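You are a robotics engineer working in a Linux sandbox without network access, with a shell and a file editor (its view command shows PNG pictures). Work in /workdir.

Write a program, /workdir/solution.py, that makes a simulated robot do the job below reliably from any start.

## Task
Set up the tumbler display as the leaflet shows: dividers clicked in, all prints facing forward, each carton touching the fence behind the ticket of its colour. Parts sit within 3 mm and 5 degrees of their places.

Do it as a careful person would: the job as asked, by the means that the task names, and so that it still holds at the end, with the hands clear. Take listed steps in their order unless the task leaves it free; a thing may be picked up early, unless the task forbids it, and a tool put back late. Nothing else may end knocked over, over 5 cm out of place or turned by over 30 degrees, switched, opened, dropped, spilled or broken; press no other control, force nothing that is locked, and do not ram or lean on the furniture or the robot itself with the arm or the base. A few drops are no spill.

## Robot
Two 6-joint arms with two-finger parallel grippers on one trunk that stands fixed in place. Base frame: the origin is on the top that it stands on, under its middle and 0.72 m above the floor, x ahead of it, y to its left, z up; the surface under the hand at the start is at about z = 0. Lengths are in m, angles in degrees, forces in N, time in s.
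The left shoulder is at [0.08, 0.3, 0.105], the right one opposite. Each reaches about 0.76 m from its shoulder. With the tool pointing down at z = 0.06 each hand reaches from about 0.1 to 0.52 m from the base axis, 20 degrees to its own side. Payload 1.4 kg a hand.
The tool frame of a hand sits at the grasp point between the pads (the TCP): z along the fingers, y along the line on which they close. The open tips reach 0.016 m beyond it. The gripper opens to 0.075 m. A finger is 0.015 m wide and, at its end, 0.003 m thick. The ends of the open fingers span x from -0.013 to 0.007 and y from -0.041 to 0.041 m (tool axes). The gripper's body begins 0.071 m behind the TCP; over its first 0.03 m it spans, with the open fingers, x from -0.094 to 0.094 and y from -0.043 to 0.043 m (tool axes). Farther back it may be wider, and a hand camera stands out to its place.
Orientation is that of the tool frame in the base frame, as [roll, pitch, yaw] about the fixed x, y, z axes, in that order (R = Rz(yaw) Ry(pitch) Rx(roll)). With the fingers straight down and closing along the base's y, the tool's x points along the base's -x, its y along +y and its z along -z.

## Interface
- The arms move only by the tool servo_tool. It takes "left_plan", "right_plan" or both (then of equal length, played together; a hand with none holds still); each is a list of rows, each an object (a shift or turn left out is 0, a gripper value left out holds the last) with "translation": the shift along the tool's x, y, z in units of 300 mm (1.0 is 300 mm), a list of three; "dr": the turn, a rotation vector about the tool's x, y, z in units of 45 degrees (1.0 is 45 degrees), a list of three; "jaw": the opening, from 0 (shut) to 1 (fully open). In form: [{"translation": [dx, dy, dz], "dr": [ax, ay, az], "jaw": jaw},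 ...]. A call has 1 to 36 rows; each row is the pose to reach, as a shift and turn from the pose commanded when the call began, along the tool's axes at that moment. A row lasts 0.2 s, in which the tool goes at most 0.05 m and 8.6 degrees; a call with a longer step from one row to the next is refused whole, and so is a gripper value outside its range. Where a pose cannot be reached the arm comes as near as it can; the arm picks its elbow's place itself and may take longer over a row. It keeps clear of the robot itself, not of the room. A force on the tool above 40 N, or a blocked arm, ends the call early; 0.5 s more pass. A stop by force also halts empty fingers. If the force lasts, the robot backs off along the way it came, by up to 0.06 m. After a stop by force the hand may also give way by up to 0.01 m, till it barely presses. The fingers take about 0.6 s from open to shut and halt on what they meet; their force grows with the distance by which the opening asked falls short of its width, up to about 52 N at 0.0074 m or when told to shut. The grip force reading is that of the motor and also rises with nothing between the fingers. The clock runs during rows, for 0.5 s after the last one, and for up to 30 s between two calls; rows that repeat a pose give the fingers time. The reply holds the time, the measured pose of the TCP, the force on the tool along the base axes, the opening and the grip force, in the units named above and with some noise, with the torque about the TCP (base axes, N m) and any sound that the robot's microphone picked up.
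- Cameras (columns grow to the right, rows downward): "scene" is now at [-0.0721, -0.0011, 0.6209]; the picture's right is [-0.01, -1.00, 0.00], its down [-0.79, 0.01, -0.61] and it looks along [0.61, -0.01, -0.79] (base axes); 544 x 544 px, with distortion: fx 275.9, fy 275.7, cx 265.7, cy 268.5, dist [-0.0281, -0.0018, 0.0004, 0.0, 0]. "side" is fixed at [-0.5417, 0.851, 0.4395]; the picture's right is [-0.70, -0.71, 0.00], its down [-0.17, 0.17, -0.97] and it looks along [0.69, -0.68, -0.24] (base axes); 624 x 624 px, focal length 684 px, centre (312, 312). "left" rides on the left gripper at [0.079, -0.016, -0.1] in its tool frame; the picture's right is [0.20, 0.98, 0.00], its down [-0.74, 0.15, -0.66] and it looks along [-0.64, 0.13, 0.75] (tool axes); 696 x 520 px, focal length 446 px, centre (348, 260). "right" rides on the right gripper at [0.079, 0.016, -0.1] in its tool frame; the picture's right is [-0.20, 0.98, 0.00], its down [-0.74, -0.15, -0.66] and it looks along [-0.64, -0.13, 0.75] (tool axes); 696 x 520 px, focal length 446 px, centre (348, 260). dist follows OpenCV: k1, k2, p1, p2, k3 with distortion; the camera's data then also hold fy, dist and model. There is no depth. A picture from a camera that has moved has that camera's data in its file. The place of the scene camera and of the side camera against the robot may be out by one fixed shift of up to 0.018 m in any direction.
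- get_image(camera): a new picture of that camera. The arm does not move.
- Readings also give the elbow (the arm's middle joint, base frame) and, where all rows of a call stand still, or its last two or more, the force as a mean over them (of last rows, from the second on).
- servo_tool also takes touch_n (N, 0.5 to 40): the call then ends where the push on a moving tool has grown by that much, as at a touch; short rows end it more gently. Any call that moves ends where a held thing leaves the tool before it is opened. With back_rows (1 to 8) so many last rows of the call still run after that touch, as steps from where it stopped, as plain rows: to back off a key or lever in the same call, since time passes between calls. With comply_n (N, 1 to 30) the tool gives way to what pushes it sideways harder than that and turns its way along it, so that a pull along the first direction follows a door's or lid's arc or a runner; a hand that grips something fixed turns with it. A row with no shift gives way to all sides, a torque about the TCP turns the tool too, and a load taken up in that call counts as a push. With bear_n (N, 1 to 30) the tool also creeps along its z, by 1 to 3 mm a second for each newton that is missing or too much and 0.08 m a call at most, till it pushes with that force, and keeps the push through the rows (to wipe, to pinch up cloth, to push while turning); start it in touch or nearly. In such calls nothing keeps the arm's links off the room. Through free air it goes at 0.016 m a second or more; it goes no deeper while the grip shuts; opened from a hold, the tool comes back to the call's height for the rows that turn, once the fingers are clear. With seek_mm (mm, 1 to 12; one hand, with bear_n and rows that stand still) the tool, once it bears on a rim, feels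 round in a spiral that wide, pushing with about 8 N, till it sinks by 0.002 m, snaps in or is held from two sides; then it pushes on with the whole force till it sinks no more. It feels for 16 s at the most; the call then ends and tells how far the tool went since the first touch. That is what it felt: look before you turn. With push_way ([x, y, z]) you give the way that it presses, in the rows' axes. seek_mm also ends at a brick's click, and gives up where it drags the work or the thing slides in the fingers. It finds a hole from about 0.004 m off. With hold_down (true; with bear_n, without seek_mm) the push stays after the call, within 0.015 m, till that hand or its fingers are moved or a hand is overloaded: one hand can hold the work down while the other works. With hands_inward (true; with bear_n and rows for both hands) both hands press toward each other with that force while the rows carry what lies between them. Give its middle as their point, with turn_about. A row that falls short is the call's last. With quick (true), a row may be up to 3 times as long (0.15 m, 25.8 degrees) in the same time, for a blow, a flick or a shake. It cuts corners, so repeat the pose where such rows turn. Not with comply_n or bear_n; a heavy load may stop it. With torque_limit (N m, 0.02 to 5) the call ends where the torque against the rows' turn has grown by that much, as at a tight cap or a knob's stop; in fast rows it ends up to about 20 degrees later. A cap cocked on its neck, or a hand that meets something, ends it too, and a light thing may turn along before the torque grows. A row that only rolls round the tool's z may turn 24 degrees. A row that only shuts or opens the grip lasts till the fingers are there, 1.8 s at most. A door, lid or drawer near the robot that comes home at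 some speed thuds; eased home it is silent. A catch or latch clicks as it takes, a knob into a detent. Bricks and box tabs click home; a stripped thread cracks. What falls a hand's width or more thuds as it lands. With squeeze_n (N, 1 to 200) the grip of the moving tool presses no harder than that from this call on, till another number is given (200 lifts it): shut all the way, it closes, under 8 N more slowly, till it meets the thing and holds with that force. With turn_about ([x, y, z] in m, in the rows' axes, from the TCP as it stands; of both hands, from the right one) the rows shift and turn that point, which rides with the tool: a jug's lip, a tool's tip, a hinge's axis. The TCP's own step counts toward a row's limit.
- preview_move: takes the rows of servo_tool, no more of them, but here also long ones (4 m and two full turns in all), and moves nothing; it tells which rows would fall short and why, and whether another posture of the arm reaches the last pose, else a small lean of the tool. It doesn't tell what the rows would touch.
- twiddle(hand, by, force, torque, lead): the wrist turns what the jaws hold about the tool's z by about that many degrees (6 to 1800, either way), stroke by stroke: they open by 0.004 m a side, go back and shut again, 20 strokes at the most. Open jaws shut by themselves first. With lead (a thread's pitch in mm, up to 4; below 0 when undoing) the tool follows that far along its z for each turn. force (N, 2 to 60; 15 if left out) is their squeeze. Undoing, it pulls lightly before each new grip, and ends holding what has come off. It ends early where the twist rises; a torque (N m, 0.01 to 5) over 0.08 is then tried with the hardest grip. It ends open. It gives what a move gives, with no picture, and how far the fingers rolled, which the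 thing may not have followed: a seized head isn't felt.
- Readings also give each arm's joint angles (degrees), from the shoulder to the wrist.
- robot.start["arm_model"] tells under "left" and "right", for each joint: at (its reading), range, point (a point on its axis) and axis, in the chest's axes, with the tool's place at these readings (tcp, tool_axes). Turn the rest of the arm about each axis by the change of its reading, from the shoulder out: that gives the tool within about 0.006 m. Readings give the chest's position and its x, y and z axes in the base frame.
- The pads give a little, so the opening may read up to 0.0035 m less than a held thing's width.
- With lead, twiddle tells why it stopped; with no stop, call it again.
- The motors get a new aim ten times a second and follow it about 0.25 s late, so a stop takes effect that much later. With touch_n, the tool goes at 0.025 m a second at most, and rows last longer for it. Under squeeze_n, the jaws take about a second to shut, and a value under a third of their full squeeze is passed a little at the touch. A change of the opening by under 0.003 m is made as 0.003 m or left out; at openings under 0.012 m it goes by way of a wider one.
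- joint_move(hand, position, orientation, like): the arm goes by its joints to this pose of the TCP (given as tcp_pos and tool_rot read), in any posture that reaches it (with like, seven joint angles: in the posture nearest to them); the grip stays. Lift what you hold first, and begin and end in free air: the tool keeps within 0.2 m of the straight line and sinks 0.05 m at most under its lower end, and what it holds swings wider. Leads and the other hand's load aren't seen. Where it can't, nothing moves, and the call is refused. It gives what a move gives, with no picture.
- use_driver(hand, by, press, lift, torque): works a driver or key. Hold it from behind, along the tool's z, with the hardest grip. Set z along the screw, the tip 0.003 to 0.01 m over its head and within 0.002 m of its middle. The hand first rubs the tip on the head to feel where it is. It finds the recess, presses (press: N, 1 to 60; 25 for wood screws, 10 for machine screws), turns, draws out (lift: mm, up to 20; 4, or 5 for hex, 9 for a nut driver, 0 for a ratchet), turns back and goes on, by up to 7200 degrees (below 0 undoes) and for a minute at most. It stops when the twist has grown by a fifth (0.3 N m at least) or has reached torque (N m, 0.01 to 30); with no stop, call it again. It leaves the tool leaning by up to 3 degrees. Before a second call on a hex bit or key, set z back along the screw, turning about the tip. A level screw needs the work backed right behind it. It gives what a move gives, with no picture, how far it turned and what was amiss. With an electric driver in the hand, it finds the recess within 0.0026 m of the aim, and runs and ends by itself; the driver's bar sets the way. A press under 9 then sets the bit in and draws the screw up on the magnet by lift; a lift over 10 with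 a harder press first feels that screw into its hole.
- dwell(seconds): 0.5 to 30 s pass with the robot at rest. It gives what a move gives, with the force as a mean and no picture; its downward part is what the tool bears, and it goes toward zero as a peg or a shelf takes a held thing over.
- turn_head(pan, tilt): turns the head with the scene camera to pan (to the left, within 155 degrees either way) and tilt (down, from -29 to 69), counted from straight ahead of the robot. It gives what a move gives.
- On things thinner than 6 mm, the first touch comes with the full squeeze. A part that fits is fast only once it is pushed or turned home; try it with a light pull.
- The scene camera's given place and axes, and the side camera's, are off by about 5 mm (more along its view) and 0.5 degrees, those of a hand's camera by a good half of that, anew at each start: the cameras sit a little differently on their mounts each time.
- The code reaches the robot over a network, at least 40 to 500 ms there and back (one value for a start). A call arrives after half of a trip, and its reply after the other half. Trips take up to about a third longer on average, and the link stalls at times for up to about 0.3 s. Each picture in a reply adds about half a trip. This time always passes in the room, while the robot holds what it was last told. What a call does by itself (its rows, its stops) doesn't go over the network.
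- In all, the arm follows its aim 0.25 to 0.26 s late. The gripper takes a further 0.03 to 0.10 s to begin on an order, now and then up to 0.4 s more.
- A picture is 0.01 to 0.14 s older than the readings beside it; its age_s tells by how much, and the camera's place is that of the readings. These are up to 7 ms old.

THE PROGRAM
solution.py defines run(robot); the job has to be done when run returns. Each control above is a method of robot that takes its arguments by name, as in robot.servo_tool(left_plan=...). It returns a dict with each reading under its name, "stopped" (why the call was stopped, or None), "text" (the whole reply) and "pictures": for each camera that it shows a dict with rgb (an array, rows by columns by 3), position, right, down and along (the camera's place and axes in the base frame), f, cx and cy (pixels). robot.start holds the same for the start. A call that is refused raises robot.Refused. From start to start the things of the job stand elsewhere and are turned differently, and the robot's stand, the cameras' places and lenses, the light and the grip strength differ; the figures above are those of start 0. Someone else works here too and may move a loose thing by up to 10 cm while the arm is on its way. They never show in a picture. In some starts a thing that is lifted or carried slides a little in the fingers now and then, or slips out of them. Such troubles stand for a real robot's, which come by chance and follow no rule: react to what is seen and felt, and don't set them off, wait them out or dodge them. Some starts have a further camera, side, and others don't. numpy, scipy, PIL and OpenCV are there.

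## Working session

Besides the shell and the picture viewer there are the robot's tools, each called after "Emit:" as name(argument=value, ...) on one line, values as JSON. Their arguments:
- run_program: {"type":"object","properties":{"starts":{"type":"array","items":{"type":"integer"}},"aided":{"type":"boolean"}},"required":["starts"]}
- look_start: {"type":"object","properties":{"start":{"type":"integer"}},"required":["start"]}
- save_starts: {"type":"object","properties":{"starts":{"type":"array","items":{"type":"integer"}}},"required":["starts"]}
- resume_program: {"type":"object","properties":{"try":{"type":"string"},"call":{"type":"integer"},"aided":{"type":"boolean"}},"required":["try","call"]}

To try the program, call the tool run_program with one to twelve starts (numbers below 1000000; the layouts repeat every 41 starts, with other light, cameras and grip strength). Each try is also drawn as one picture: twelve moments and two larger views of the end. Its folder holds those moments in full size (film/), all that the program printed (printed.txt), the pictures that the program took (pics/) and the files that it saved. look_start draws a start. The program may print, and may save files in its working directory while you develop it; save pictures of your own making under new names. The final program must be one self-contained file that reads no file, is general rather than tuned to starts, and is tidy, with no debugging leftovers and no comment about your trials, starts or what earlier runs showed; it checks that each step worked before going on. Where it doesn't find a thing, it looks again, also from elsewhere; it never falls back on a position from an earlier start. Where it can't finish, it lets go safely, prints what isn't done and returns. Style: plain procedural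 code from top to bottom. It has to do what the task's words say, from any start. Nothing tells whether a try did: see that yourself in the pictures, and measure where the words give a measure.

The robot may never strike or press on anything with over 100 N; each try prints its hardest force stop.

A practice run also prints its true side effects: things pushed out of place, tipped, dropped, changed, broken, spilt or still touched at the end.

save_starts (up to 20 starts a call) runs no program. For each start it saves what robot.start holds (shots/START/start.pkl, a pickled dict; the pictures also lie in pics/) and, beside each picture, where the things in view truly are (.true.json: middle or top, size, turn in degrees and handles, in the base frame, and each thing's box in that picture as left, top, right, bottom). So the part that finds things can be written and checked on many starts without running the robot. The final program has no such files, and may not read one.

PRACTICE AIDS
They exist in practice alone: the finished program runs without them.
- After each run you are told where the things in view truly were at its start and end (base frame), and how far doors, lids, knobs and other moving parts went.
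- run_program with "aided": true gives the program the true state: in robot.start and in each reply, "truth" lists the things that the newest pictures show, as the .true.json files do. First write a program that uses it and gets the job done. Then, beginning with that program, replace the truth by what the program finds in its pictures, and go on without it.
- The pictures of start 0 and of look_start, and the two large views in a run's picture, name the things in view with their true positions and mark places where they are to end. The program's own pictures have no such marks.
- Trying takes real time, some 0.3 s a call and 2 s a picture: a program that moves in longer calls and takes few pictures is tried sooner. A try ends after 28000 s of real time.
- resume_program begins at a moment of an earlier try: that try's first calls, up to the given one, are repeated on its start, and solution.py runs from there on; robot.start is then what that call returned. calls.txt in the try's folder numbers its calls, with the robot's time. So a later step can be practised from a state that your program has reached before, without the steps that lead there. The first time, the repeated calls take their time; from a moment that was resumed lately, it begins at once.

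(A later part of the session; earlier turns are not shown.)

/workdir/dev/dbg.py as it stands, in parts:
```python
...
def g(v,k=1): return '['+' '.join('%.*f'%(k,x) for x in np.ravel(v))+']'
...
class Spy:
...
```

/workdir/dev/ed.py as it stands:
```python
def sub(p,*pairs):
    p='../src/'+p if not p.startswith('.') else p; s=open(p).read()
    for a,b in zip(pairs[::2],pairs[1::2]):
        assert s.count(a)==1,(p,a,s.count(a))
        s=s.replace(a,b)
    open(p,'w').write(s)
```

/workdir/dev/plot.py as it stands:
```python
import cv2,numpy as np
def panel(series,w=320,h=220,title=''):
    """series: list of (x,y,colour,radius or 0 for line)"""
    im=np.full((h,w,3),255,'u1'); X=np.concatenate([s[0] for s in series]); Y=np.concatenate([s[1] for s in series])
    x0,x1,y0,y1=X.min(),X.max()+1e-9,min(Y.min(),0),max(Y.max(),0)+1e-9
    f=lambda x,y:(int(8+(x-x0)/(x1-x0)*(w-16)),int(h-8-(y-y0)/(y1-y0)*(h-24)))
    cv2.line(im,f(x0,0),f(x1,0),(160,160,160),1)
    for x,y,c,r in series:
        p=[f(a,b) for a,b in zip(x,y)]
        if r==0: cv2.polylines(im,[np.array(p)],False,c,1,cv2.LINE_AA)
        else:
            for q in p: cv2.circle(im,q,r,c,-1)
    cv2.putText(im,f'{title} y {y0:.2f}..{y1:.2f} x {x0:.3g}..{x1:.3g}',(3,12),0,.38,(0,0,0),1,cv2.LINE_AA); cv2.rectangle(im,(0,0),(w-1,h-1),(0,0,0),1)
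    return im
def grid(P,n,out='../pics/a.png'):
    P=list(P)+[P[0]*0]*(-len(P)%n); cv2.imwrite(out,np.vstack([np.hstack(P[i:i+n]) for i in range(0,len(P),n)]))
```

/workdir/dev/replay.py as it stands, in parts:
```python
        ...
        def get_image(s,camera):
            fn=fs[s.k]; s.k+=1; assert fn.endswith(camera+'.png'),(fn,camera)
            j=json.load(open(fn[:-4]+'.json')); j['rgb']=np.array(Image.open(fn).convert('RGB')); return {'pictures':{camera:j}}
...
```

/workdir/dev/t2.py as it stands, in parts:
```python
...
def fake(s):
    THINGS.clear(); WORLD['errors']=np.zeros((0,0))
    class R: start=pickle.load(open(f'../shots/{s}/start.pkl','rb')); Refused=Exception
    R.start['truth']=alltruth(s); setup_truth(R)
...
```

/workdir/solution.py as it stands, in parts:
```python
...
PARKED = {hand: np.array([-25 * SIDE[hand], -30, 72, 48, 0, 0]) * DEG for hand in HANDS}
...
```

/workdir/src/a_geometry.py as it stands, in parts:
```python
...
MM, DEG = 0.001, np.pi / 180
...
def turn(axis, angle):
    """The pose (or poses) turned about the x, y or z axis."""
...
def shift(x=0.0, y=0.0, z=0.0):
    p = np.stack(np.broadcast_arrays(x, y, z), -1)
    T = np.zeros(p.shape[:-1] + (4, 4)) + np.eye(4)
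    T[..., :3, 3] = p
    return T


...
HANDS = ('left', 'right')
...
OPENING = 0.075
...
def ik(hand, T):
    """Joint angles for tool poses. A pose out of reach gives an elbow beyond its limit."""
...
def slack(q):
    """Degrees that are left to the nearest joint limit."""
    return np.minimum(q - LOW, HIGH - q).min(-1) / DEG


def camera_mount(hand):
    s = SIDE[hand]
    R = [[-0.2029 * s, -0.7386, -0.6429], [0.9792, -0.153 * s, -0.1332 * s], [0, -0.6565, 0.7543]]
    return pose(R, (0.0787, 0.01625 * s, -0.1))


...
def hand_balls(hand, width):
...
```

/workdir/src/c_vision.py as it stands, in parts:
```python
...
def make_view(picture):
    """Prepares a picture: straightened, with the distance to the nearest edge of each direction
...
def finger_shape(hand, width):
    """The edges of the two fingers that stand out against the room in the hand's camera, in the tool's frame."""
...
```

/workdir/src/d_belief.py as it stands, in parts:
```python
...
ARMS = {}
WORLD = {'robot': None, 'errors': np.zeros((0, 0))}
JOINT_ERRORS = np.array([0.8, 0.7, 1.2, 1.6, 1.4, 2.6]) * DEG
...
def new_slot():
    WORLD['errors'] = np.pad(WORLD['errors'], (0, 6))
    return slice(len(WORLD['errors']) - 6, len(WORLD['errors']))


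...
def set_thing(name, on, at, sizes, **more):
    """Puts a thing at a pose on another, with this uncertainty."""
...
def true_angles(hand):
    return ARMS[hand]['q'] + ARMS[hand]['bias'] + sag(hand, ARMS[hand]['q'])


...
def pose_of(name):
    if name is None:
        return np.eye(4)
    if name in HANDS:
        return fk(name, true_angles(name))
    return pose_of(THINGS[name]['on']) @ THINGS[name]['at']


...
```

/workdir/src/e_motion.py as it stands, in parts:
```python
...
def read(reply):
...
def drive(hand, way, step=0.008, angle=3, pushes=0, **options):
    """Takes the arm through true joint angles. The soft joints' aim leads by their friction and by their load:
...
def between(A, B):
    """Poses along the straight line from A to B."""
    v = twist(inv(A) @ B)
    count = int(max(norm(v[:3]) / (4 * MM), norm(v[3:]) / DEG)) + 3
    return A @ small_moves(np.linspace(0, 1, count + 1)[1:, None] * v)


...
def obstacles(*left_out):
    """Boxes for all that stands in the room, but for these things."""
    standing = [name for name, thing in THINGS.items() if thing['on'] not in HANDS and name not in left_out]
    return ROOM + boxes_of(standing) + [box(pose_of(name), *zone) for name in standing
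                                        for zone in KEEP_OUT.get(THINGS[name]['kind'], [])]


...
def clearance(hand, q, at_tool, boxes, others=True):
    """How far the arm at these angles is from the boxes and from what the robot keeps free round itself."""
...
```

```bash
cd /workdir/dev; cat dbg.py ex7.py build.py replay.py t3.py t2.py pr.sh mv.py ed.py
```

```text
import os,pickle,time
class DEV:
    n=0; last=None; im=None; log=[]; out='.'; quiet=False; truth=None
    def draw(im,view,model,T,boxes,col,scale=1):
        k,uv,n=in_sight(view,model,T,boxes)
        for u in uv: cv2.circle(im,tuple((((u+.5)*scale-.5)*16).astype(int)),12,col,-1,cv2.LINE_AA,4)
    def image(view,scale=1):
        im=np.clip(view['rgb'][...,::-1],0,255).astype('u1').copy()
        return cv2.resize(im,None,fx=scale,fy=scale,interpolation=cv2.INTER_CUBIC)
    def located(view,name,m,T0,T1,boxes,share,seen,z,found):
        if view['rgb'] is not DEV.last: DEV.last=view['rgb']; DEV.n+=1; DEV.im=DEV.image(view); DEV.row=0
        if not found: DEV.draw(DEV.im,view,m,T0,boxes,(255,0,255))
        DEV.draw(DEV.im,view,m,T1,boxes,(0,255,0) if found else (0,0,255)); DEV.row+=1
        cv2.putText(DEV.im,f'{DEV.n} {name} {share:.2f} {seen} z{norm(z):.1f}',(4,len(DEV.im)-16*DEV.row+10),0,.5,(0,255,255),1,cv2.LINE_AA)
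        cv2.imwrite(f'{DEV.out}/v{DEV.n:03d}.jpg',DEV.im)
        v=twist(inv(T0)@T1)
        if not DEV.quiet: print(f'    v{DEV.n} {view["camera"][:5]} {name} {"ok" if found else "MISS"} {share:.2f}/{seen} z={norm(z):.1f}',f(v))
def f(v):
    v=np.asarray(v)
    if v.shape==(4,4): v=twist(v)
    return '['+' '.join('%.1f'%x for x in v[:3]/MM)+(' | '+' '.join('%.1f'%x for x in v[3:]/DEG) if len(v)>3 else '')+']'
def g(v,k=1): return '['+' '.join('%.*f'%(k,x) for x in np.ravel(v))+']'
def _sent(hand,part,opening,options,reply):
    DEV.log.append(('move',hand,np.vstack([ARMS[hand]['aim'],part]),ARMS[hand]['q'],opening,options,{k:v for k,v in reply.items() if k!='truth'}))
    if reply.get('truth'): DEV.truth=reply['truth']
DEV.sent=_sent
DEV.say=lambda *a:print(*a,flush=True)
def _true(x):
    return place(*x['centre'][:2],x['yaw']*DEG+(np.pi/2 if 'divider' in x['name'] else 0),x['centre'][2])
def _check(name):
    tr=WORLD['robot'].truth if hasattr(WORLD['robot'],'truth') else None
    if not tr: return
    DEV.ops.append(('check',name,tr))
    D=[x for x in tr if 'deck' in x['name']]; k=THINGS[name]['kind']; c=pose_of(name)@shift(z=SIZE[k][2]/2e3)
    X=[x for x in tr if k in x['name']]
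    if not D or not X: return
    x=min(X,key=lambda x:norm(x['centre']-c[:3,3])); D=place(*D[0]['centre'][:2],D[0]['yaw']*DEG)
    print('  TRUE',name,'in deck',f((inv(D)@_true(x))[:3,3]),'believed',f((inv(pose_of('deck'))@c)[:3,3]),'tilt',x['tilt'],'yaw',round(np.degrees(yaw_of(inv(D)@_true(x)))),x['foot_top_z'])
DEV.check=_check
class Spy:
    def __init__(s,r): s.r=r; s.truth=r.start.get('truth'); s.start=r.start; s.Refused=r.Refused
    def __getattr__(s,k):
        def call(**kw):
            r=getattr(s.r,k)(**kw)
            DEV.pics+=k=='get_image'
            if k=='get_image' and r.get('truth'): s.truth=r['truth']
            return r
        return call
def setup_truth(robot):
    WORLD['robot']=Spy(robot)
    for h in HANDS:
        ARMS[h]=dict(bias=np.zeros(6),slot=new_slot(),lead=np.zeros(6),heard='',K=make_view(robot.start['pictures'][h])['K']); WORLD['errors'][ARMS[h]['slot'],ARMS[h]['slot']]=np.diag(JOINT_ERRORS**2)
        set_thing(h+' camera',h,camera_mount(h),(3,3,3,.3,.3,.3)); set_thing(h+' fingers',h,np.eye(4),[0]*6,shape=finger_shape(h,.075))
    set_thing('head',None,make_view(robot.start['pictures']['scene'])['T'],[0]*6); set_thing('scene camera','head',np.eye(4),(8,8,10,.5,.5,.5))
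    read(robot.start)
    for h in HANDS: ARMS[h]['aim']=ARMS[h]['seen']=ARMS[h]['q']
    add_truth(robot.start['truth'])
def add_truth(tr):
    O={}
    for x in tr: O.setdefault(x['name'],[]).append(place(*x['centre'][:2],x['yaw']*DEG))
    def add(n,k,on,T,s):
        if n not in THINGS: set_thing(n,on,T,s,kind=k,shape=SHAPES[k])
    F=(4,4,.1,.02,.02,1)
    if 'display deck' in O: add('deck','deck',None,O['display deck'][0],F)
    if 'header board' in O:
        H=O['header board'][0]; add('header rack','header rack',None,H,F); add('header','header','header rack',shift(z=.005),IN_SLOT); add('fence','fence','header rack',shift(0,-.046,.005),IN_SLOT)
        add('divider rack','divider rack',None,H@place(.03,-.174,np.pi/2),F)
        for i in range(4): add(f'divider {i}','divider','divider rack',shift(0,.04*i-.06,.006),IN_SLOT)
        add('ticket rack','ticket rack',None,H@shift(.58,-.214),F)
        for c,x in (('blue',-.062),('yellow',0),('pink',.062)): add(c+' ticket','ticket','ticket rack',shift(x,0,.005),IN_SLOT)
    for i,T in enumerate(O.get('little tumbler carton',[])): add(list(LANES)[i]+' carton','carton',None,T,F)
    if 'leaflet' in O and 'leaflet' not in THINGS: set_thing('leaflet',None,O['leaflet'][0]@shift(0,-.094)@LEAFLET_LEAN,(4,4,4,1,1,1),kind='leaflet',shape=SHAPES['leaflet'])
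def run(robot):
    import traceback,sys
    old=sys.stdout; sys.stdout=open('out.txt','w',buffering=1)
    try: run2(robot)
    except Exception: traceback.print_exc(file=sys.stdout); print('CRASH'); old.write(traceback.format_exc()[-200:])
    finally: pickle.dump(DEV.ops,open('ops.pkl','wb')); pickle.dump(DEV.log,open('log.pkl','wb')); sys.stdout=old
DEV.ops=[]; DEV.depth=0; DEV.pics=0
def _logged(fn):
    def call(*a,**k):
        if not DEV.depth: DEV.ops.append((fn.__name__,a,k,{h:(m['q'],m['width']) for h,m in ARMS.items() if 'q' in m},DEV.pics))
        DEV.depth+=1
        try: return fn(*a,**k)
        finally: DEV.depth-=1
    return call
def calibrate(h):
    v=take_view(h); v['free']=v['bare']; locate(v,h+' fingers')
if 'REPLAY' not in globals():
    for _n in ('look','set_thing','move_to','doubt','slid','calibrate','displace'): globals()[_n]=_logged(globals()[_n])
def run2(robot):
    setup_truth(robot)
    for h in HANDS:
        park(h); calibrate(h)
    add_truth(robot.get_image(camera='scene')['truth'])
    look(['scene'],'deck','header rack','divider rack','ticket rack',*[c+' carton' for c in LANES])
    for h,n in (('right','deck'),('right','ticket rack'),('left','deck'),('left','divider rack'),('left','header rack')):
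        park(other(h)); watch(h,n); look([h],n)
    for k in range(5):
        way=deck_way(STEPS,0.35 if k==0 else 0.2)
        if not len(way): break
        drag_deck(way)
    for kind,x in STEPS:
        goals=homes(kind,x)
        for k in range(3):
            (s,h,G,k),n=max([(best_grasp(n,pose_of('deck')@goals),n) for n in parts_for(kind,x)],key=lambda c:c[0][0]); print('PLAN',n,x,s,h,k,f(GRASPS[kind][0][G]))
            if s>-9 or kind!='carton': break
            turn_carton(n,pose_of('deck')@goals[0])
        if s<-9: continue
        park(other(h)); take(h,n,G); (shelve if kind=='carton' else insert)(h,n,goals[k])
    for h in HANDS: park(h)
    print('END',[(x['name'],x['tilt']) for x in robot.get_image(camera='scene')['truth']])
import glob,sys,re
src=''.join(open(n).read()+'\n' for n in sorted(glob.glob('/workdir/src/[a-y]_*.py')))
args=sys.argv[1:]
if args==['final']:
    src+=open('/workdir/src/z_run.py').read()
    src=''.join(l for l in src.splitlines(True) if not l.rstrip().endswith('#D'))
else:
    src+=open('/workdir/dev/dbg.py').read()+''.join(open(a).read() for a in args)
open('/workdir/solution.py','w').write(src)
compile(src,'solution.py','exec')
REPLAY=1
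exec(open('load.py').read()); exec(open('rp.py').read())
def replay(run,each=None,show=False):
    ops=pickle.load(open(f'../runs/{run}/ops.pkl','rb')); fs=[n for n in sorted(glob.glob(f'../runs/{run}/pics/*.png'),key=lambda n:int(os.path.basename(n).split('_')[0])) if not os.path.basename(n).startswith('000')]
    class R:
        k=0
        def get_image(s,camera):
            fn=fs[s.k]; s.k+=1; assert fn.endswith(camera+'.png'),(fn,camera)
            j=json.load(open(fn[:-4]+'.json')); j['rgb']=np.array(Image.open(fn).convert('RGB')); return {'pictures':{camera:j}}
    THINGS.clear(); WORLD['errors']=np.zeros((0,0)); WORLD['robot']=r=R(); errs=[]; DEV.n=0
    for h in HANDS:
        ARMS[h]=dict(bias=np.zeros(6),slot=new_slot(),q=PARKED[h],seen=PARKED[h],width=.075); WORLD['errors'][ARMS[h]['slot'],ARMS[h]['slot']]=np.diag(JOINT_ERRORS**2)
    for op in ops:
        if op[0]=='check':
            _,name,tr=op; D=[x for x in tr if 'deck' in x['name']]; k=THINGS[name]['kind']; c=pose_of(name)@shift(z=SIZE[k][2]/2e3); X=[x for x in tr if k in x['name']]
            if D and X:
                x=min(X,key=lambda x:norm(x['centre']-c[:3,3])); e=(inv(pose_of('deck'))@c)[:3,3]-(inv(place(*D[0]['centre'][:2],D[0]['yaw']*DEG))@_true(x))[:3,3]; errs.append((name,DEV.n,e))
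                if show: print('  ERR',name,f(e))
            continue
        fn,a,k,arms,r.k=op
        for h,(q,w) in arms.items(): ARMS[h].update(q=q,width=w)
        if fn=='set_thing' and k.get('kind') in SHAPES: k=dict(k,shape=SHAPES[k['kind']])
        if each: each(fn,a)
        globals()[fn](*a,**k)
    return errs
def summary(errs):
    by={}
    for n,v,e in errs: by.setdefault(n,[]).append(norm(e)/MM)
    return ' '.join('%s %.1f/%.1f'%(n[:3]+n[-1],np.mean(v),max(v)) for n,v in by.items())
if __name__=='__main__':
    for run in sys.argv[1:]:
        if len(sys.argv)>2: DEV.located=lambda *a:None
        t=time.time(); print(run,summary(replay(run,show=len(sys.argv)==2)),'%.0fs'%(time.time()-t),flush=True)
exec(open('t2.py').read().split("if __name__")[0]); exec(open('top.py').read())
def say(*a):
    if a[0]=='PLAN': out.append('%s%.1f'%(a[4][0],a[3]))
DEV.say=say
def drag_deck(way):
    h,handle,ch,n=deck_grasp(way)
    if not n: return []
    out.append('[%s%s %d/%d %s]'%(h[0],handle[0],n,len(way),g(twist(way[n-1])[[0,1,5]]/(MM,MM,DEG),0)[1:-1])); THINGS['deck']['at']=way[n-1]; return way[n:]
def move_carton(name,spot): THINGS[name]['at']=spot; out.append('t')
take=park=lambda *a:0
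def insert(h,n,goal): set_thing(n,'deck',goal,IN_SLOT,done=True)
shelve=insert
for s in map(int,sys.argv[1:]) if sys.argv[1:] else range(41):
    fake(s); t=time.time(); DEV.log=[]; out=[]
    for h in HANDS: ARMS[h]['q']=PARKED[h]
    try:
      for i,(kind,x) in enumerate(STEPS): arrange(STEPS[i:]); set_part(kind,x)
    except Trouble as e: out.append('TROUBLE '+str(e))
    print(s,' '.join(out),'%.0fs'%(time.time()-t),flush=True)
exec(open('load.py').read())
import json
def alltruth(s):
    T={}
    for k in (s,s+41):
      for fn in glob.glob(f'../shots/{k}/pics/*.true.json'):
        for x in json.load(open(fn))['things']: T.setdefault((x['name'],tuple(x['centre'])),x)
    return list(T.values())
def fake(s):
    THINGS.clear(); WORLD['errors']=np.zeros((0,0))
    class R: start=pickle.load(open(f'../shots/{s}/start.pkl','rb')); Refused=Exception
    R.start['truth']=alltruth(s); setup_truth(R)
if __name__=='__main__':
  print({k:len(v[0]) for k,v in GRASPS.items()})
  for s in range(41):
    fake(s); out=[]; t=time.time()
    for kind,x in [('header',0)]+[('divider',x) for x in (-99,-33,33,99)]+[('fence',0)]:
        goals=[home(kind,x)@turn(2,a) for a in ((0,) if kind=='header' else (0,np.pi))]
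        c=[(best_grasp(n,[pose_of('deck')@T for T in goals]),n) for n,t in THINGS.items() if t['kind']==kind and t['on']!='deck']
        (sc,h,G,k),n=max(c,key=lambda c:c[0][0]); out.append('%s%.1f'%(h[0],sc) if h else '--')
        set_thing(n,'deck',goals[0],IN_SLOT)
    if '--' not in out: print(s,f(pose_of('deck')),out)
#!/bin/bash
# pr.sh [run dir prefix] : prints without the detail lines
cd /workdir/runs; for d in ${@:-$(ls -d $(ls | tail -1 | cut -d_ -f1)_*)}; do echo "== $d"; grep -v '^    \|^$' $d/out.txt | cut -c1-190; done
import sys,cv2,numpy as np
run=sys.argv[1]; ns=[int(a) for a in sys.argv[2:]]
ims=[cv2.imread(f'/workdir/runs/{run}/v{n:03d}.jpg') for n in ns]
ims=[cv2.copyMakeBorder(cv2.resize(i,None,fx=520/i.shape[0],fy=520/i.shape[0]),0,0,0,696-int(round(i.shape[1]*520/i.shape[0])),0) for i in ims if i is not None]
c=1 if len(ims)==1 else 2 if len(ims)<=4 else 3
while len(ims)%c: ims.append(ims[0]*0)
im=np.vstack([np.hstack(ims[i:i+c]) for i in range(0,len(ims),c)])
if im.shape[1]>1600: im=cv2.resize(im,None,fx=1600/im.shape[1],fy=1600/im.shape[1],interpolation=cv2.INTER_AREA)
cv2.imwrite('/workdir/pics/a.png',im)
def sub(p,*pairs):
    p='../src/'+p if not p.startswith('.') else p; s=open(p).read()
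    for a,b in zip(pairs[::2],pairs[1::2]):
        assert s.count(a)==1,(p,a,s.count(a))
        s=s.replace(a,b)
    open(p,'w').write(s)
```

```bash
cd /workdir; ls shots/3 shots/3/pics; python3 -c "
import cv2,numpy as np
ims=[cv2.imread(f'shots/{s}/pics/000_scene.png') for s in (0,3,5,12,16,18)]
print([i.shape for i in ims])
ims=[cv2.resize(i,(540,540)) for i in ims]
cv2.imwrite('pics/a.png',np.vstack([np.hstack(ims[:3]),np.hstack(ims[3:])]))"; cat shots/3/pics/000_scene.true.json | head -c 2500
```

```text
shots/3:
pics
start.pkl

shots/3/pics:
000_left.json
000_left.png
000_left.true.json
000_right.json
000_right.png
000_right.true.json
000_scene.json
000_scene.png
000_scene.true.json
000_side.json
000_side.png
000_side.true.json
[(544, 544, 3), (544, 544, 3), (544, 544, 3), (544, 544, 3), (544, 544, 3), (544, 544, 3)]
{"time_s": 0.0, "things": [{"name": "display deck", "centre": [0.311, -0.156, 0.019], "size": [0.25, 0.172, 0.038], "yaw": -84.0, "tilt": 0, "foot_top_z": [0.0, 0.038], "box": [229, 274, 333, 352]}, {"name": "front fence", "centre": [0.338, 0.15, 0.023], "size": [0.21, 0.003, 0.036], "yaw": -90.0, "tilt": 0, "foot_top_z": [0.005, 0.041], "box": [127, 311, 207, 333]}, {"name": "header board", "centre": [0.384, 0.15, 0.1], "size": [0.21, 0.004, 0.19], "yaw": -90.0, "tilt": 1, "foot_top_z": [0.005, 0.195], "box": [100, 260, 206, 320]}, {"name": "little tumbler carton", "centre": [0.415, -0.436, 0.063], "size": [0.056, 0.056, 0.125], "yaw": 83.0, "tilt": 0, "foot_top_z": [0.0, 0.125], "box": [337, 234, 359, 267]}, {"name": "yellow price ticket", "centre": [0.17, -0.43, 0.024], "size": [0.048, 0.003, 0.038], "yaw": -90.0, "tilt": 0, "foot_top_z": [0.005, 0.043]}, {"name": "little tumbler carton", "centre": [0.282, -0.507, 0.063], "size": [0.056, 0.056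, 0.125], "yaw": 37.0, "tilt": 0, "foot_top_z": [0.0, 0.125], "box": [398, 261, 418, 298]}, {"name": "pink price ticket", "centre": [0.17, -0.492, 0.024], "size": [0.048, 0.003, 0.038], "yaw": -90.0, "tilt": 0, "foot_top_z": [0.005, 0.043], "box": [401, 315, 421, 326]}, {"name": "little tumbler carton", "centre": [0.321, -0.35, 0.063], "size": [0.056, 0.056, 0.125], "yaw": 23.0, "tilt": 0, "foot_top_z": [0.0, 0.125], "box": [325, 257, 361, 305]}, {"name": "blue price ticket", "centre": [0.17, -0.368, 0.024], "size": [0.048, 0.003, 0.038], "yaw": -90.0, "tilt": 0, "foot_top_z": [0.005, 0.043]}, {"name": "lane divider", "centre": [0.21, 0.18, 0.034], "size": [0.004, 0.108, 0.056], "yaw": -90.0, "tilt": 0, "foot_top_z": [0.006, 0.062], "box": [149, 347, 159, 397]}, {"name": "lane divider", "centre": [0.21, 0.14, 0.034], "size": [0.004, 0.108, 0.056], "yaw": -90.0, "tilt": 0, "foot_top_z": [0.006, 0.062], "box": [168, 342, 176, 392]}, {"name": "lane divider", "centre": [0.21, 0.1, 0.034], "size": [0.004, 0.108, 0.056], "yaw": -90.0, "tilt": 0, "foot_top_z": [0.006, 0.062], "box": [185, 339, 194, 387]}, {"name": "lane divider", "centre": [0.21, 0.06, 0.034], "size": [0.004, 0.108, 0.056], "yaw": -90.0, "tilt": 0, "foot_top_z": [0.006, 0.062], "box": [202, 335, 211, 383]}, {"name": "tumbler shipping case", "centre": [0.6, 0.36, 0.068], "size": [0.24, 0.18, 0.135], "yaw": -87.0, "tilt": 0, "foot_top_z": [0.0, 0.135], "box": [33, 219, 144, 305]}, {"name": "leaflet", "centre": [0.558, -0.138, 0.133], "size": [0.42, 0.193, 0
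```

View /workdir/pics/a.png

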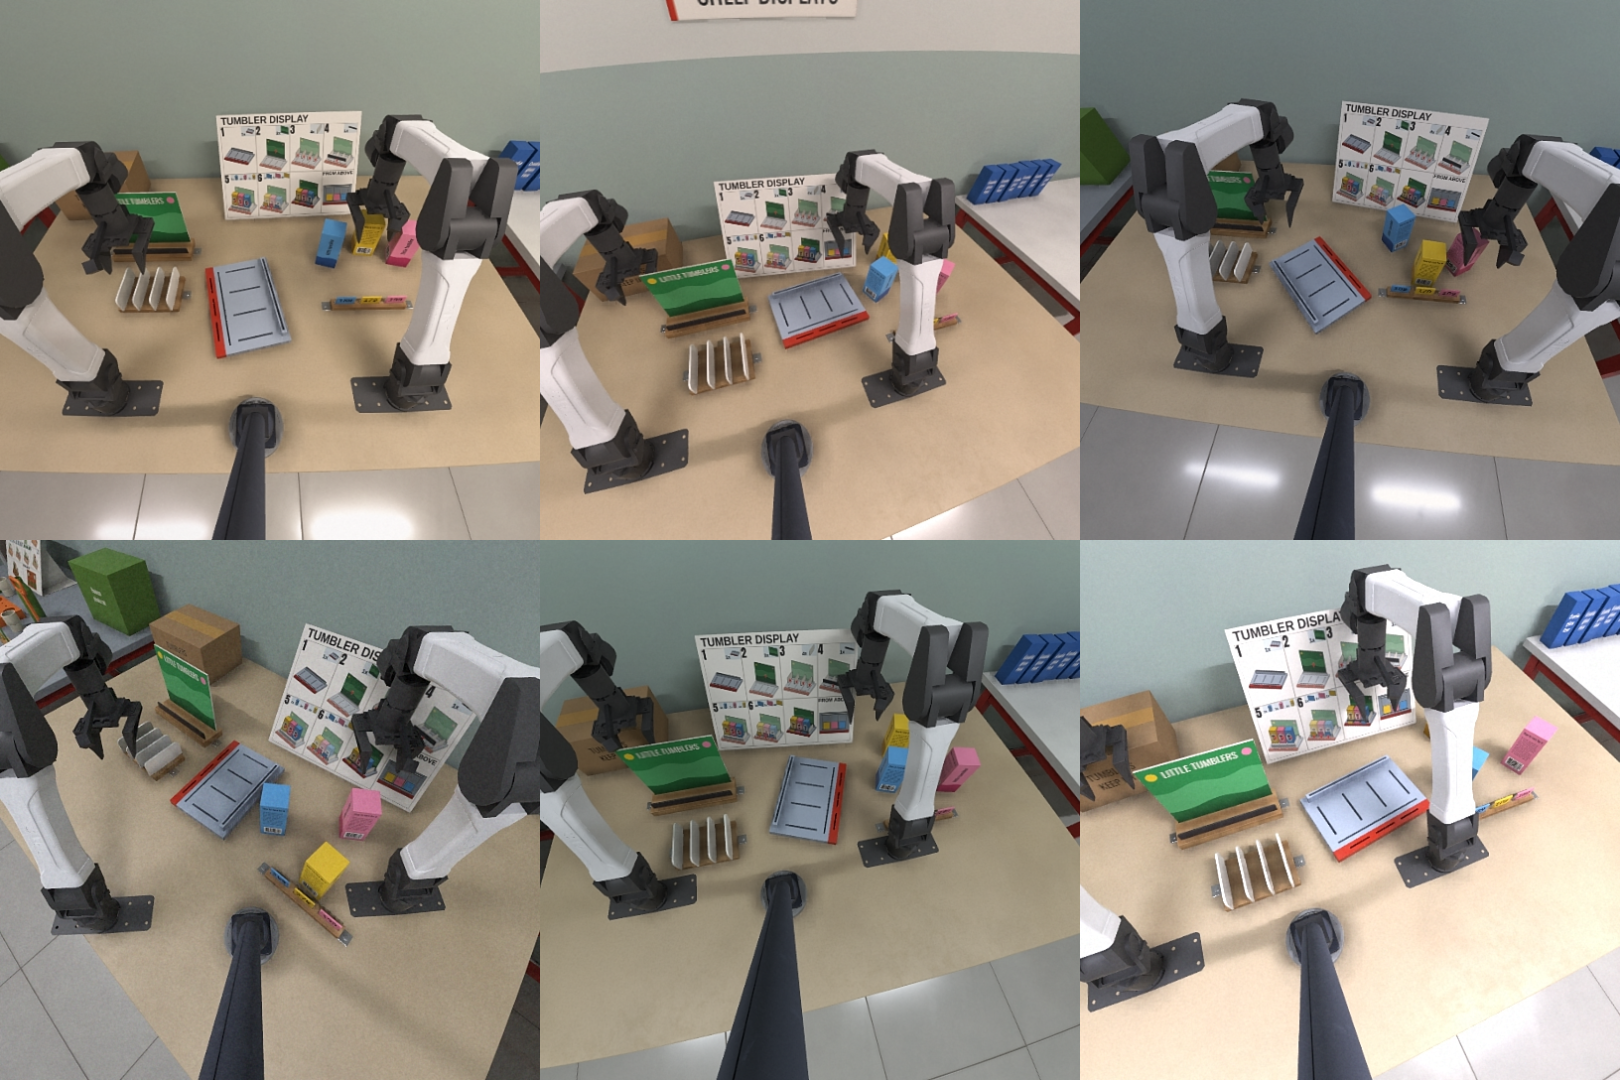

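```bash
cd /workdir/dev; cat > ../src/l_survey.py <<'EOF'

# ---------------------------------------------------------------- the first look round


def begin(robot):
    """Sets up what is known of the robot itself."""
    WORLD['robot'] = robot
    for hand in HANDS:
        ARMS[hand] = dict(bias=np.zeros(6), slot=new_slot(), lead=np.zeros(6), heard='',
                          K=make_view(robot.start['pictures'][hand])['K'])
        WORLD['errors'][ARMS[hand]['slot'], ARMS[hand]['slot']] = np.diag(JOINT_ERRORS ** 2)
        set_thing(hand + ' camera', hand, camera_mount(hand), (3, 3, 3, 0.3, 0.3, 0.3))
        set_thing(hand + ' fingers', hand, np.eye(4), [0] * 6, shape=finger_shape(hand, OPENING))
    set_thing('head', None, make_view(robot.start['pictures']['scene'])['T'], [0] * 6)
    set_thing('scene camera', 'head', np.eye(4), (8, 8, 10, 0.5, 0.5, 0.5))
    read(robot.start)
    for arm in ARMS.values():
        arm['aim'] = arm['seen'] = arm['q']


def way_up(hand):
    """A way to the parking place that needs no knowledge of the room: the fingertips rise straight up first."""
    start = pose_of(hand)
    way = ik(hand, between(start, shift(z=0.3 - start[2, 3]) @ start @ turn(1, -40 * DEG)))
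    return np.vstack([way, np.linspace(way[-1], PARKED[hand], 60)[1:]])
EOF
cat > t9.py <<'EOF'
exec(open('t2.py').read().split("if __name__")[0])
for s in range(41):
    fake(s); o=[]
    for h in HANDS:
        w=way_up(h); c=clearance(h,w,hand_balls(h,.075),obstacles()); n=len(w)-59
        o.append('%s z%.0f gap0 %.0f min %.0f@%d slack %.0f'%(h[0],pose_of(h)[2,3]/MM,c[0]/MM,c.min()/MM,c.argmin(),slack(w).min()))
    print(s,' | '.join(o))
EOF
cat load.py; python3 t9.py
```

```text
import glob,pickle,time,sys
exec(''.join(open(n).read() for n in sorted(glob.glob('/workdir/src/[a-y]_*.py')))+open('/workdir/dev/dbg.py').read())
np.set_printoptions(precision=2,suppress=True,linewidth=190)
from plot import *
import os; os.makedirs('/workdir/pics/v',exist_ok=True); DEV.out='/workdir/pics/v'
0 l z120 gap0 46 min 46@0 slack 9 | r z112 gap0 14 min 14@0 slack 6
1 l z114 gap0 29 min 29@0 slack 10 | r z117 gap0 14 min 14@0 slack 6
2 l z104 gap0 68 min 52@109 slack 9 | r z112 gap0 60 min 52@107 slack 6
3 l z105 gap0 1 min -6@14 slack 9 | r z113 gap0 36 min 36@0 slack 6
4 l z94 gap0 1 min -7@12 slack 11 | r z102 gap0 82 min 52@110 slack -37
5 l z116 gap0 29 min 29@0 slack 6 | r z117 gap0 21 min 21@0 slack 9
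6 l z113 gap0 8 min 8@0 slack 6 | r z104 gap0 36 min 36@0 slack -36
7 l z126 gap0 52 min 52@0 slack 8 | r z119 gap0 41 min 41@0 slack 8
8 l z123 gap0 49 min 49@0 slack 8 | r z113 gap0 6 min 6@2 slack 7
9 l z106 gap0 32 min 32@0 slack 10 | r z112 gap0 30 min 30@0 slack 6
10 l z121 gap0 47 min 47@0 slack 9 | r z114 gap0 9 min 9@0 slack 6
11 l z134 gap0 37 min 37@0 slack 7 | r z115 gap0 91 min 52@107 slack -36
12 l z104 gap0 38 min 38@0 slack 9 | r z120 gap0 32 min 32@0 slack 8
13 l z123 gap0 48 min 48@0 slack 9 | r z125 gap0 4 min 4@0 slack 5
14 l z105 gap0 27 min 27@0 slack 9 | r z114 gap0 79 min 52@107 slack 6
15 l z101 gap0 67 min 52@110 slack 10 | r z110 gap0 63 min 52@108 slack 7
16 l z124 gap0 19 min 19@0 slack 4 | r z117 gap0 20 min 20@0 slack 6
17 l z104 gap0 67 min 52@110 slack 9 | r z112 gap0 47 min 47@0 slack 6
18 l z102 gap0 0 min 0@0 slack 10 | r z111 gap0 29 min 29@0 slack 7
19 l z103 gap0 25 min 25@0 slack 9 | r z112 gap0 50 min 50@0 slack 6
20 l z124 gap0 56 min 52@104 slack 8 | r z119 gap0 -2 min -2@0 slack 6
21 l z115 gap0 41 min 41@0 slack 9 | r z113 gap0 27 min 27@0 slack 6
22 l z104 gap0 30 min 30@8 slack 9 | r z112 gap0 50 min 50@0 slack 6
23 l z124 gap0 50 min 50@0 slack 8 | r z121 gap0 48 min 48@0 slack 8
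24 l z102 gap0 1 min -5@15 slack 9 | r z112 gap0 10 min 10@0 slack 7
25 l z137 gap0 38 min 38@0 slack 7 | r z110 gap0 94 min 52@108 slack -36
26 l z133 gap0 55 min 52@102 slack 7 | r z117 gap0 3 min 3@0 slack 6
27 l z130 gap0 4 min 4@0 slack 2 | r z119 gap0 29 min 29@0 slack 9
28 l z121 gap0 46 min 46@0 slack 9 | r z114 gap0 23 min 23@0 slack 5
29 l z125 gap0 51 min 51@0 slack 8 | r z113 gap0 11 min 11@0 slack 6
30 l z129 gap0 56 min 52@103 slack 8 | r z115 gap0 9 min 9@1 slack 6
31 l z112 gap0 38 min 38@0 slack 10 | r z116 gap0 11 min 11@1 slack 5
32 l z109 gap0 84 min 52@108 slack 8 | r z116 gap0 91 min 52@106 slack -36
33 l z109 gap0 35 min 35@0 slack 10 | r z113 gap0 10 min 10@0 slack 6
34 l z96 gap0 22 min 22@0 slack 10 | r z112 gap0 65 min 52@108 slack 7
35 l z117 gap0 42 min 42@0 slack 9 | r z120 gap0 42 min 42@0 slack 8
36 l z114 gap0 40 min 40@0 slack 9 | r z117 gap0 23 min 23@0 slack 9
37 l z104 gap0 27 min 27@0 slack 9 | r z113 gap0 66 min 52@107 slack 6
38 l z112 gap0 38 min 38@0 slack 10 | r z116 gap0 16 min 16@0 slack 5
39 l z104 gap0 44 min 44@0 slack 9 | r z111 gap0 56 min 52@108 slack -36
40 l z104 gap0 30 min 29@8 slack 9 | r z111 gap0 57 min 52@108 slack 7
```

```bash
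cd /workdir/dev; python3 - <<'EOF'
from ed import sub
sub('l_survey.py','''    start = pose_of(hand)
    way = ik(hand, between(start, shift(z=0.3 - start[2, 3]) @ start @ turn(1, -40 * DEG)))
    return''','''    start = pose_of(hand)
    heights, tilts = np.meshgrid(np.linspace(0, 0.24 - start[2, 3], 30), np.arange(60) * DEG, indexing='ij')
    q = ik(hand, shift(z=heights) @ start @ turn(1, -tilts))
    way = q[np.arange(30), (np.minimum(slack(q), 3) - tilts).argmax(1)]
    return''')
EOF
python3 t9.py | awk '{ if ($7+0 < 10 || $15+0<10 || $9+0<2 || $17+0<2) print }'
```

```text
0 l z120 gap0 42 min 42@0 slack 3 | r z112 gap0 10 min 10@0 slack 3
1 l z114 gap0 28 min 28@0 slack 3 | r z117 gap0 12 min 12@0 slack 3
2 l z104 gap0 65 min 52@88 slack 3 | r z112 gap0 55 min 52@88 slack 3
3 l z105 gap0 1 min -3@13 slack 3 | r z113 gap0 31 min 31@0 slack 3
4 l z94 gap0 1 min -3@13 slack 3 | r z102 gap0 80 min 52@88 slack -6
5 l z116 gap0 28 min 28@0 slack 3 | r z117 gap0 19 min 19@0 slack 3
6 l z113 gap0 3 min 3@0 slack 3 | r z104 gap0 36 min 36@8 slack -4
7 l z126 gap0 48 min 48@0 slack 4 | r z119 gap0 38 min 38@0 slack 3
8 l z123 gap0 45 min 45@0 slack 3 | r z113 gap0 5 min 5@0 slack 3
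9 l z106 gap0 28 min 28@0 slack 3 | r z112 gap0 26 min 26@0 slack 3
10 l z121 gap0 43 min 43@0 slack 3 | r z114 gap0 8 min 8@0 slack 3
11 l z134 gap0 34 min 34@0 slack 3 | r z115 gap0 88 min 52@88 slack -4
12 l z104 gap0 35 min 35@0 slack 3 | r z120 gap0 29 min 29@0 slack 3
13 l z123 gap0 45 min 45@0 slack 3 | r z125 gap0 3 min 3@0 slack 3
14 l z105 gap0 22 min 22@0 slack 3 | r z114 gap0 79 min 52@88 slack 3
15 l z101 gap0 64 min 52@88 slack 3 | r z110 gap0 60 min 52@88 slack 3
16 l z124 gap0 14 min 14@0 slack 3 | r z117 gap0 15 min 15@0 slack 3
17 l z104 gap0 64 min 52@88 slack 3 | r z112 gap0 42 min 42@0 slack 3
18 l z102 gap0 -3 min -3@0 slack 3 | r z111 gap0 24 min 24@0 slack 3
19 l z103 gap0 21 min 21@0 slack 3 | r z112 gap0 45 min 45@0 slack 3
20 l z124 gap0 54 min 52@88 slack 3 | r z119 gap0 -2 min -2@0 slack 3
21 l z115 gap0 37 min 37@0 slack 3 | r z113 gap0 24 min 24@0 slack 3
22 l z104 gap0 30 min 30@8 slack 3 | r z112 gap0 49 min 49@0 slack 3
23 l z124 gap0 46 min 46@0 slack 3 | r z121 gap0 44 min 44@0 slack 3
24 l z102 gap0 2 min -3@13 slack 3 | r z112 gap0 9 min 9@0 slack 3
25 l z137 gap0 35 min 35@0 slack 3 | r z110 gap0 92 min 52@88 slack -5
26 l z133 gap0 55 min 52@88 slack 3 | r z117 gap0 1 min 1@0 slack 3
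27 l z130 gap0 2 min 2@0 slack 3 | r z119 gap0 26 min 26@0 slack 3
28 l z121 gap0 43 min 43@0 slack 3 | r z114 gap0 20 min 20@0 slack 3
29 l z125 gap0 47 min 47@0 slack 3 | r z113 gap0 10 min 10@0 slack 3
30 l z129 gap0 56 min 52@88 slack 3 | r z115 gap0 9 min 9@0 slack 3
31 l z112 gap0 34 min 34@0 slack 3 | r z116 gap0 11 min 11@0 slack 3
32 l z109 gap0 84 min 52@88 slack 3 | r z116 gap0 87 min 52@88 slack -4
33 l z109 gap0 31 min 31@0 slack 3 | r z113 gap0 9 min 9@0 slack 3
34 l z96 gap0 18 min 18@0 slack 4 | r z112 gap0 63 min 52@88 slack 3
35 l z117 gap0 39 min 39@0 slack 3 | r z120 gap0 39 min 39@0 slack 3
36 l z114 gap0 36 min 36@0 slack 3 | r z117 gap0 20 min 20@0 slack 3
37 l z104 gap0 22 min 22@0 slack 3 | r z113 gap0 64 min 52@88 slack 3
38 l z112 gap0 34 min 34@0 slack 3 | r z116 gap0 15 min 15@0 slack 3
39 l z104 gap0 44 min 44@0 slack 3 | r z111 gap0 51 min 51@0 slack -5
40 l z104 gap0 30 min 30@8 slack 3 | r z111 gap0 55 min 52@88 slack 3
```

```bash
cd /workdir/dev; python3 - <<'EOF'
from ed import sub
sub('l_survey.py','''argmax(1)]
    return''','''argmax(1)]
    way = np.vstack([true_angles(hand), way[slack(way) > 0]])
    return''')
sub('./dbg.py','''    WORLD['robot']=Spy(robot)
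    for h in HANDS:
        ARMS[h]=dict(bias=np.zeros(6),slot=new_slot(),lead=np.zeros(6),heard='',K=make_view(robot.start['pictures'][h])['K']); WORLD['errors'][ARMS[h]['slot'],ARMS[h]['slot']]=np.diag(JOINT_ERRORS**2)
        set_thing(h+' camera',h,camera_mount(h),(3,3,3,.3,.3,.3)); set_thing(h+' fingers',h,np.eye(4),[0]*6,shape=finger_shape(h,.075))
    set_thing('head',None,make_view(robot.start['pictures']['scene'])['T'],[0]*6); set_thing('scene camera','head',np.eye(4),(8,8,10,.5,.5,.5))
    read(robot.start)
    for h in HANDS: ARMS[h]['aim']=ARMS[h]['seen']=ARMS[h]['q']
''','''    begin(Spy(robot))
''')
EOF
python3 t9.py | awk '{ if ($7+0 < 3 || $16+0<3 ) print }'
cat > ex9.py <<'EOF'
def run2(robot):
    begin(Spy(robot))
    for h in HANDS: print(drive(h,way_up(h),0.025,7),g((true_angles(h)-PARKED[h])/DEG))
    r=robot.get_image(camera='scene'); print(r['text'], robot.start['head pan, tilt'] if 'head pan, tilt' in robot.start else list(robot.start))
    pickle.dump(dict(start=robot.start,q={h:ARMS[h]['q'] for h in HANDS},pic=r['pictures']['scene'],truth=r.get('truth')),open('survey.pkl','wb'))
EOF
python3 build.py ex9.py
```

```text
3 l z105 gap0 1 min -3@14 slack 3 | r z113 gap0 31 min 31@0 slack 3
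4 l z94 gap0 1 min -3@14 slack 3 | r z102 gap0 80 min 52@83 slack 1
18 l z102 gap0 -3 min -3@0 slack 3 | r z111 gap0 24 min 24@0 slack 3
20 l z124 gap0 54 min 52@89 slack 3 | r z119 gap0 -2 min -2@0 slack 3
24 l z102 gap0 2 min -3@14 slack 3 | r z112 gap0 9 min 9@0 slack 3
26 l z133 gap0 55 min 52@89 slack 3 | r z117 gap0 1 min 1@0 slack 3
27 l z130 gap0 0 min 0@0 slack 2 | r z119 gap0 26 min 26@0 slack 3
```

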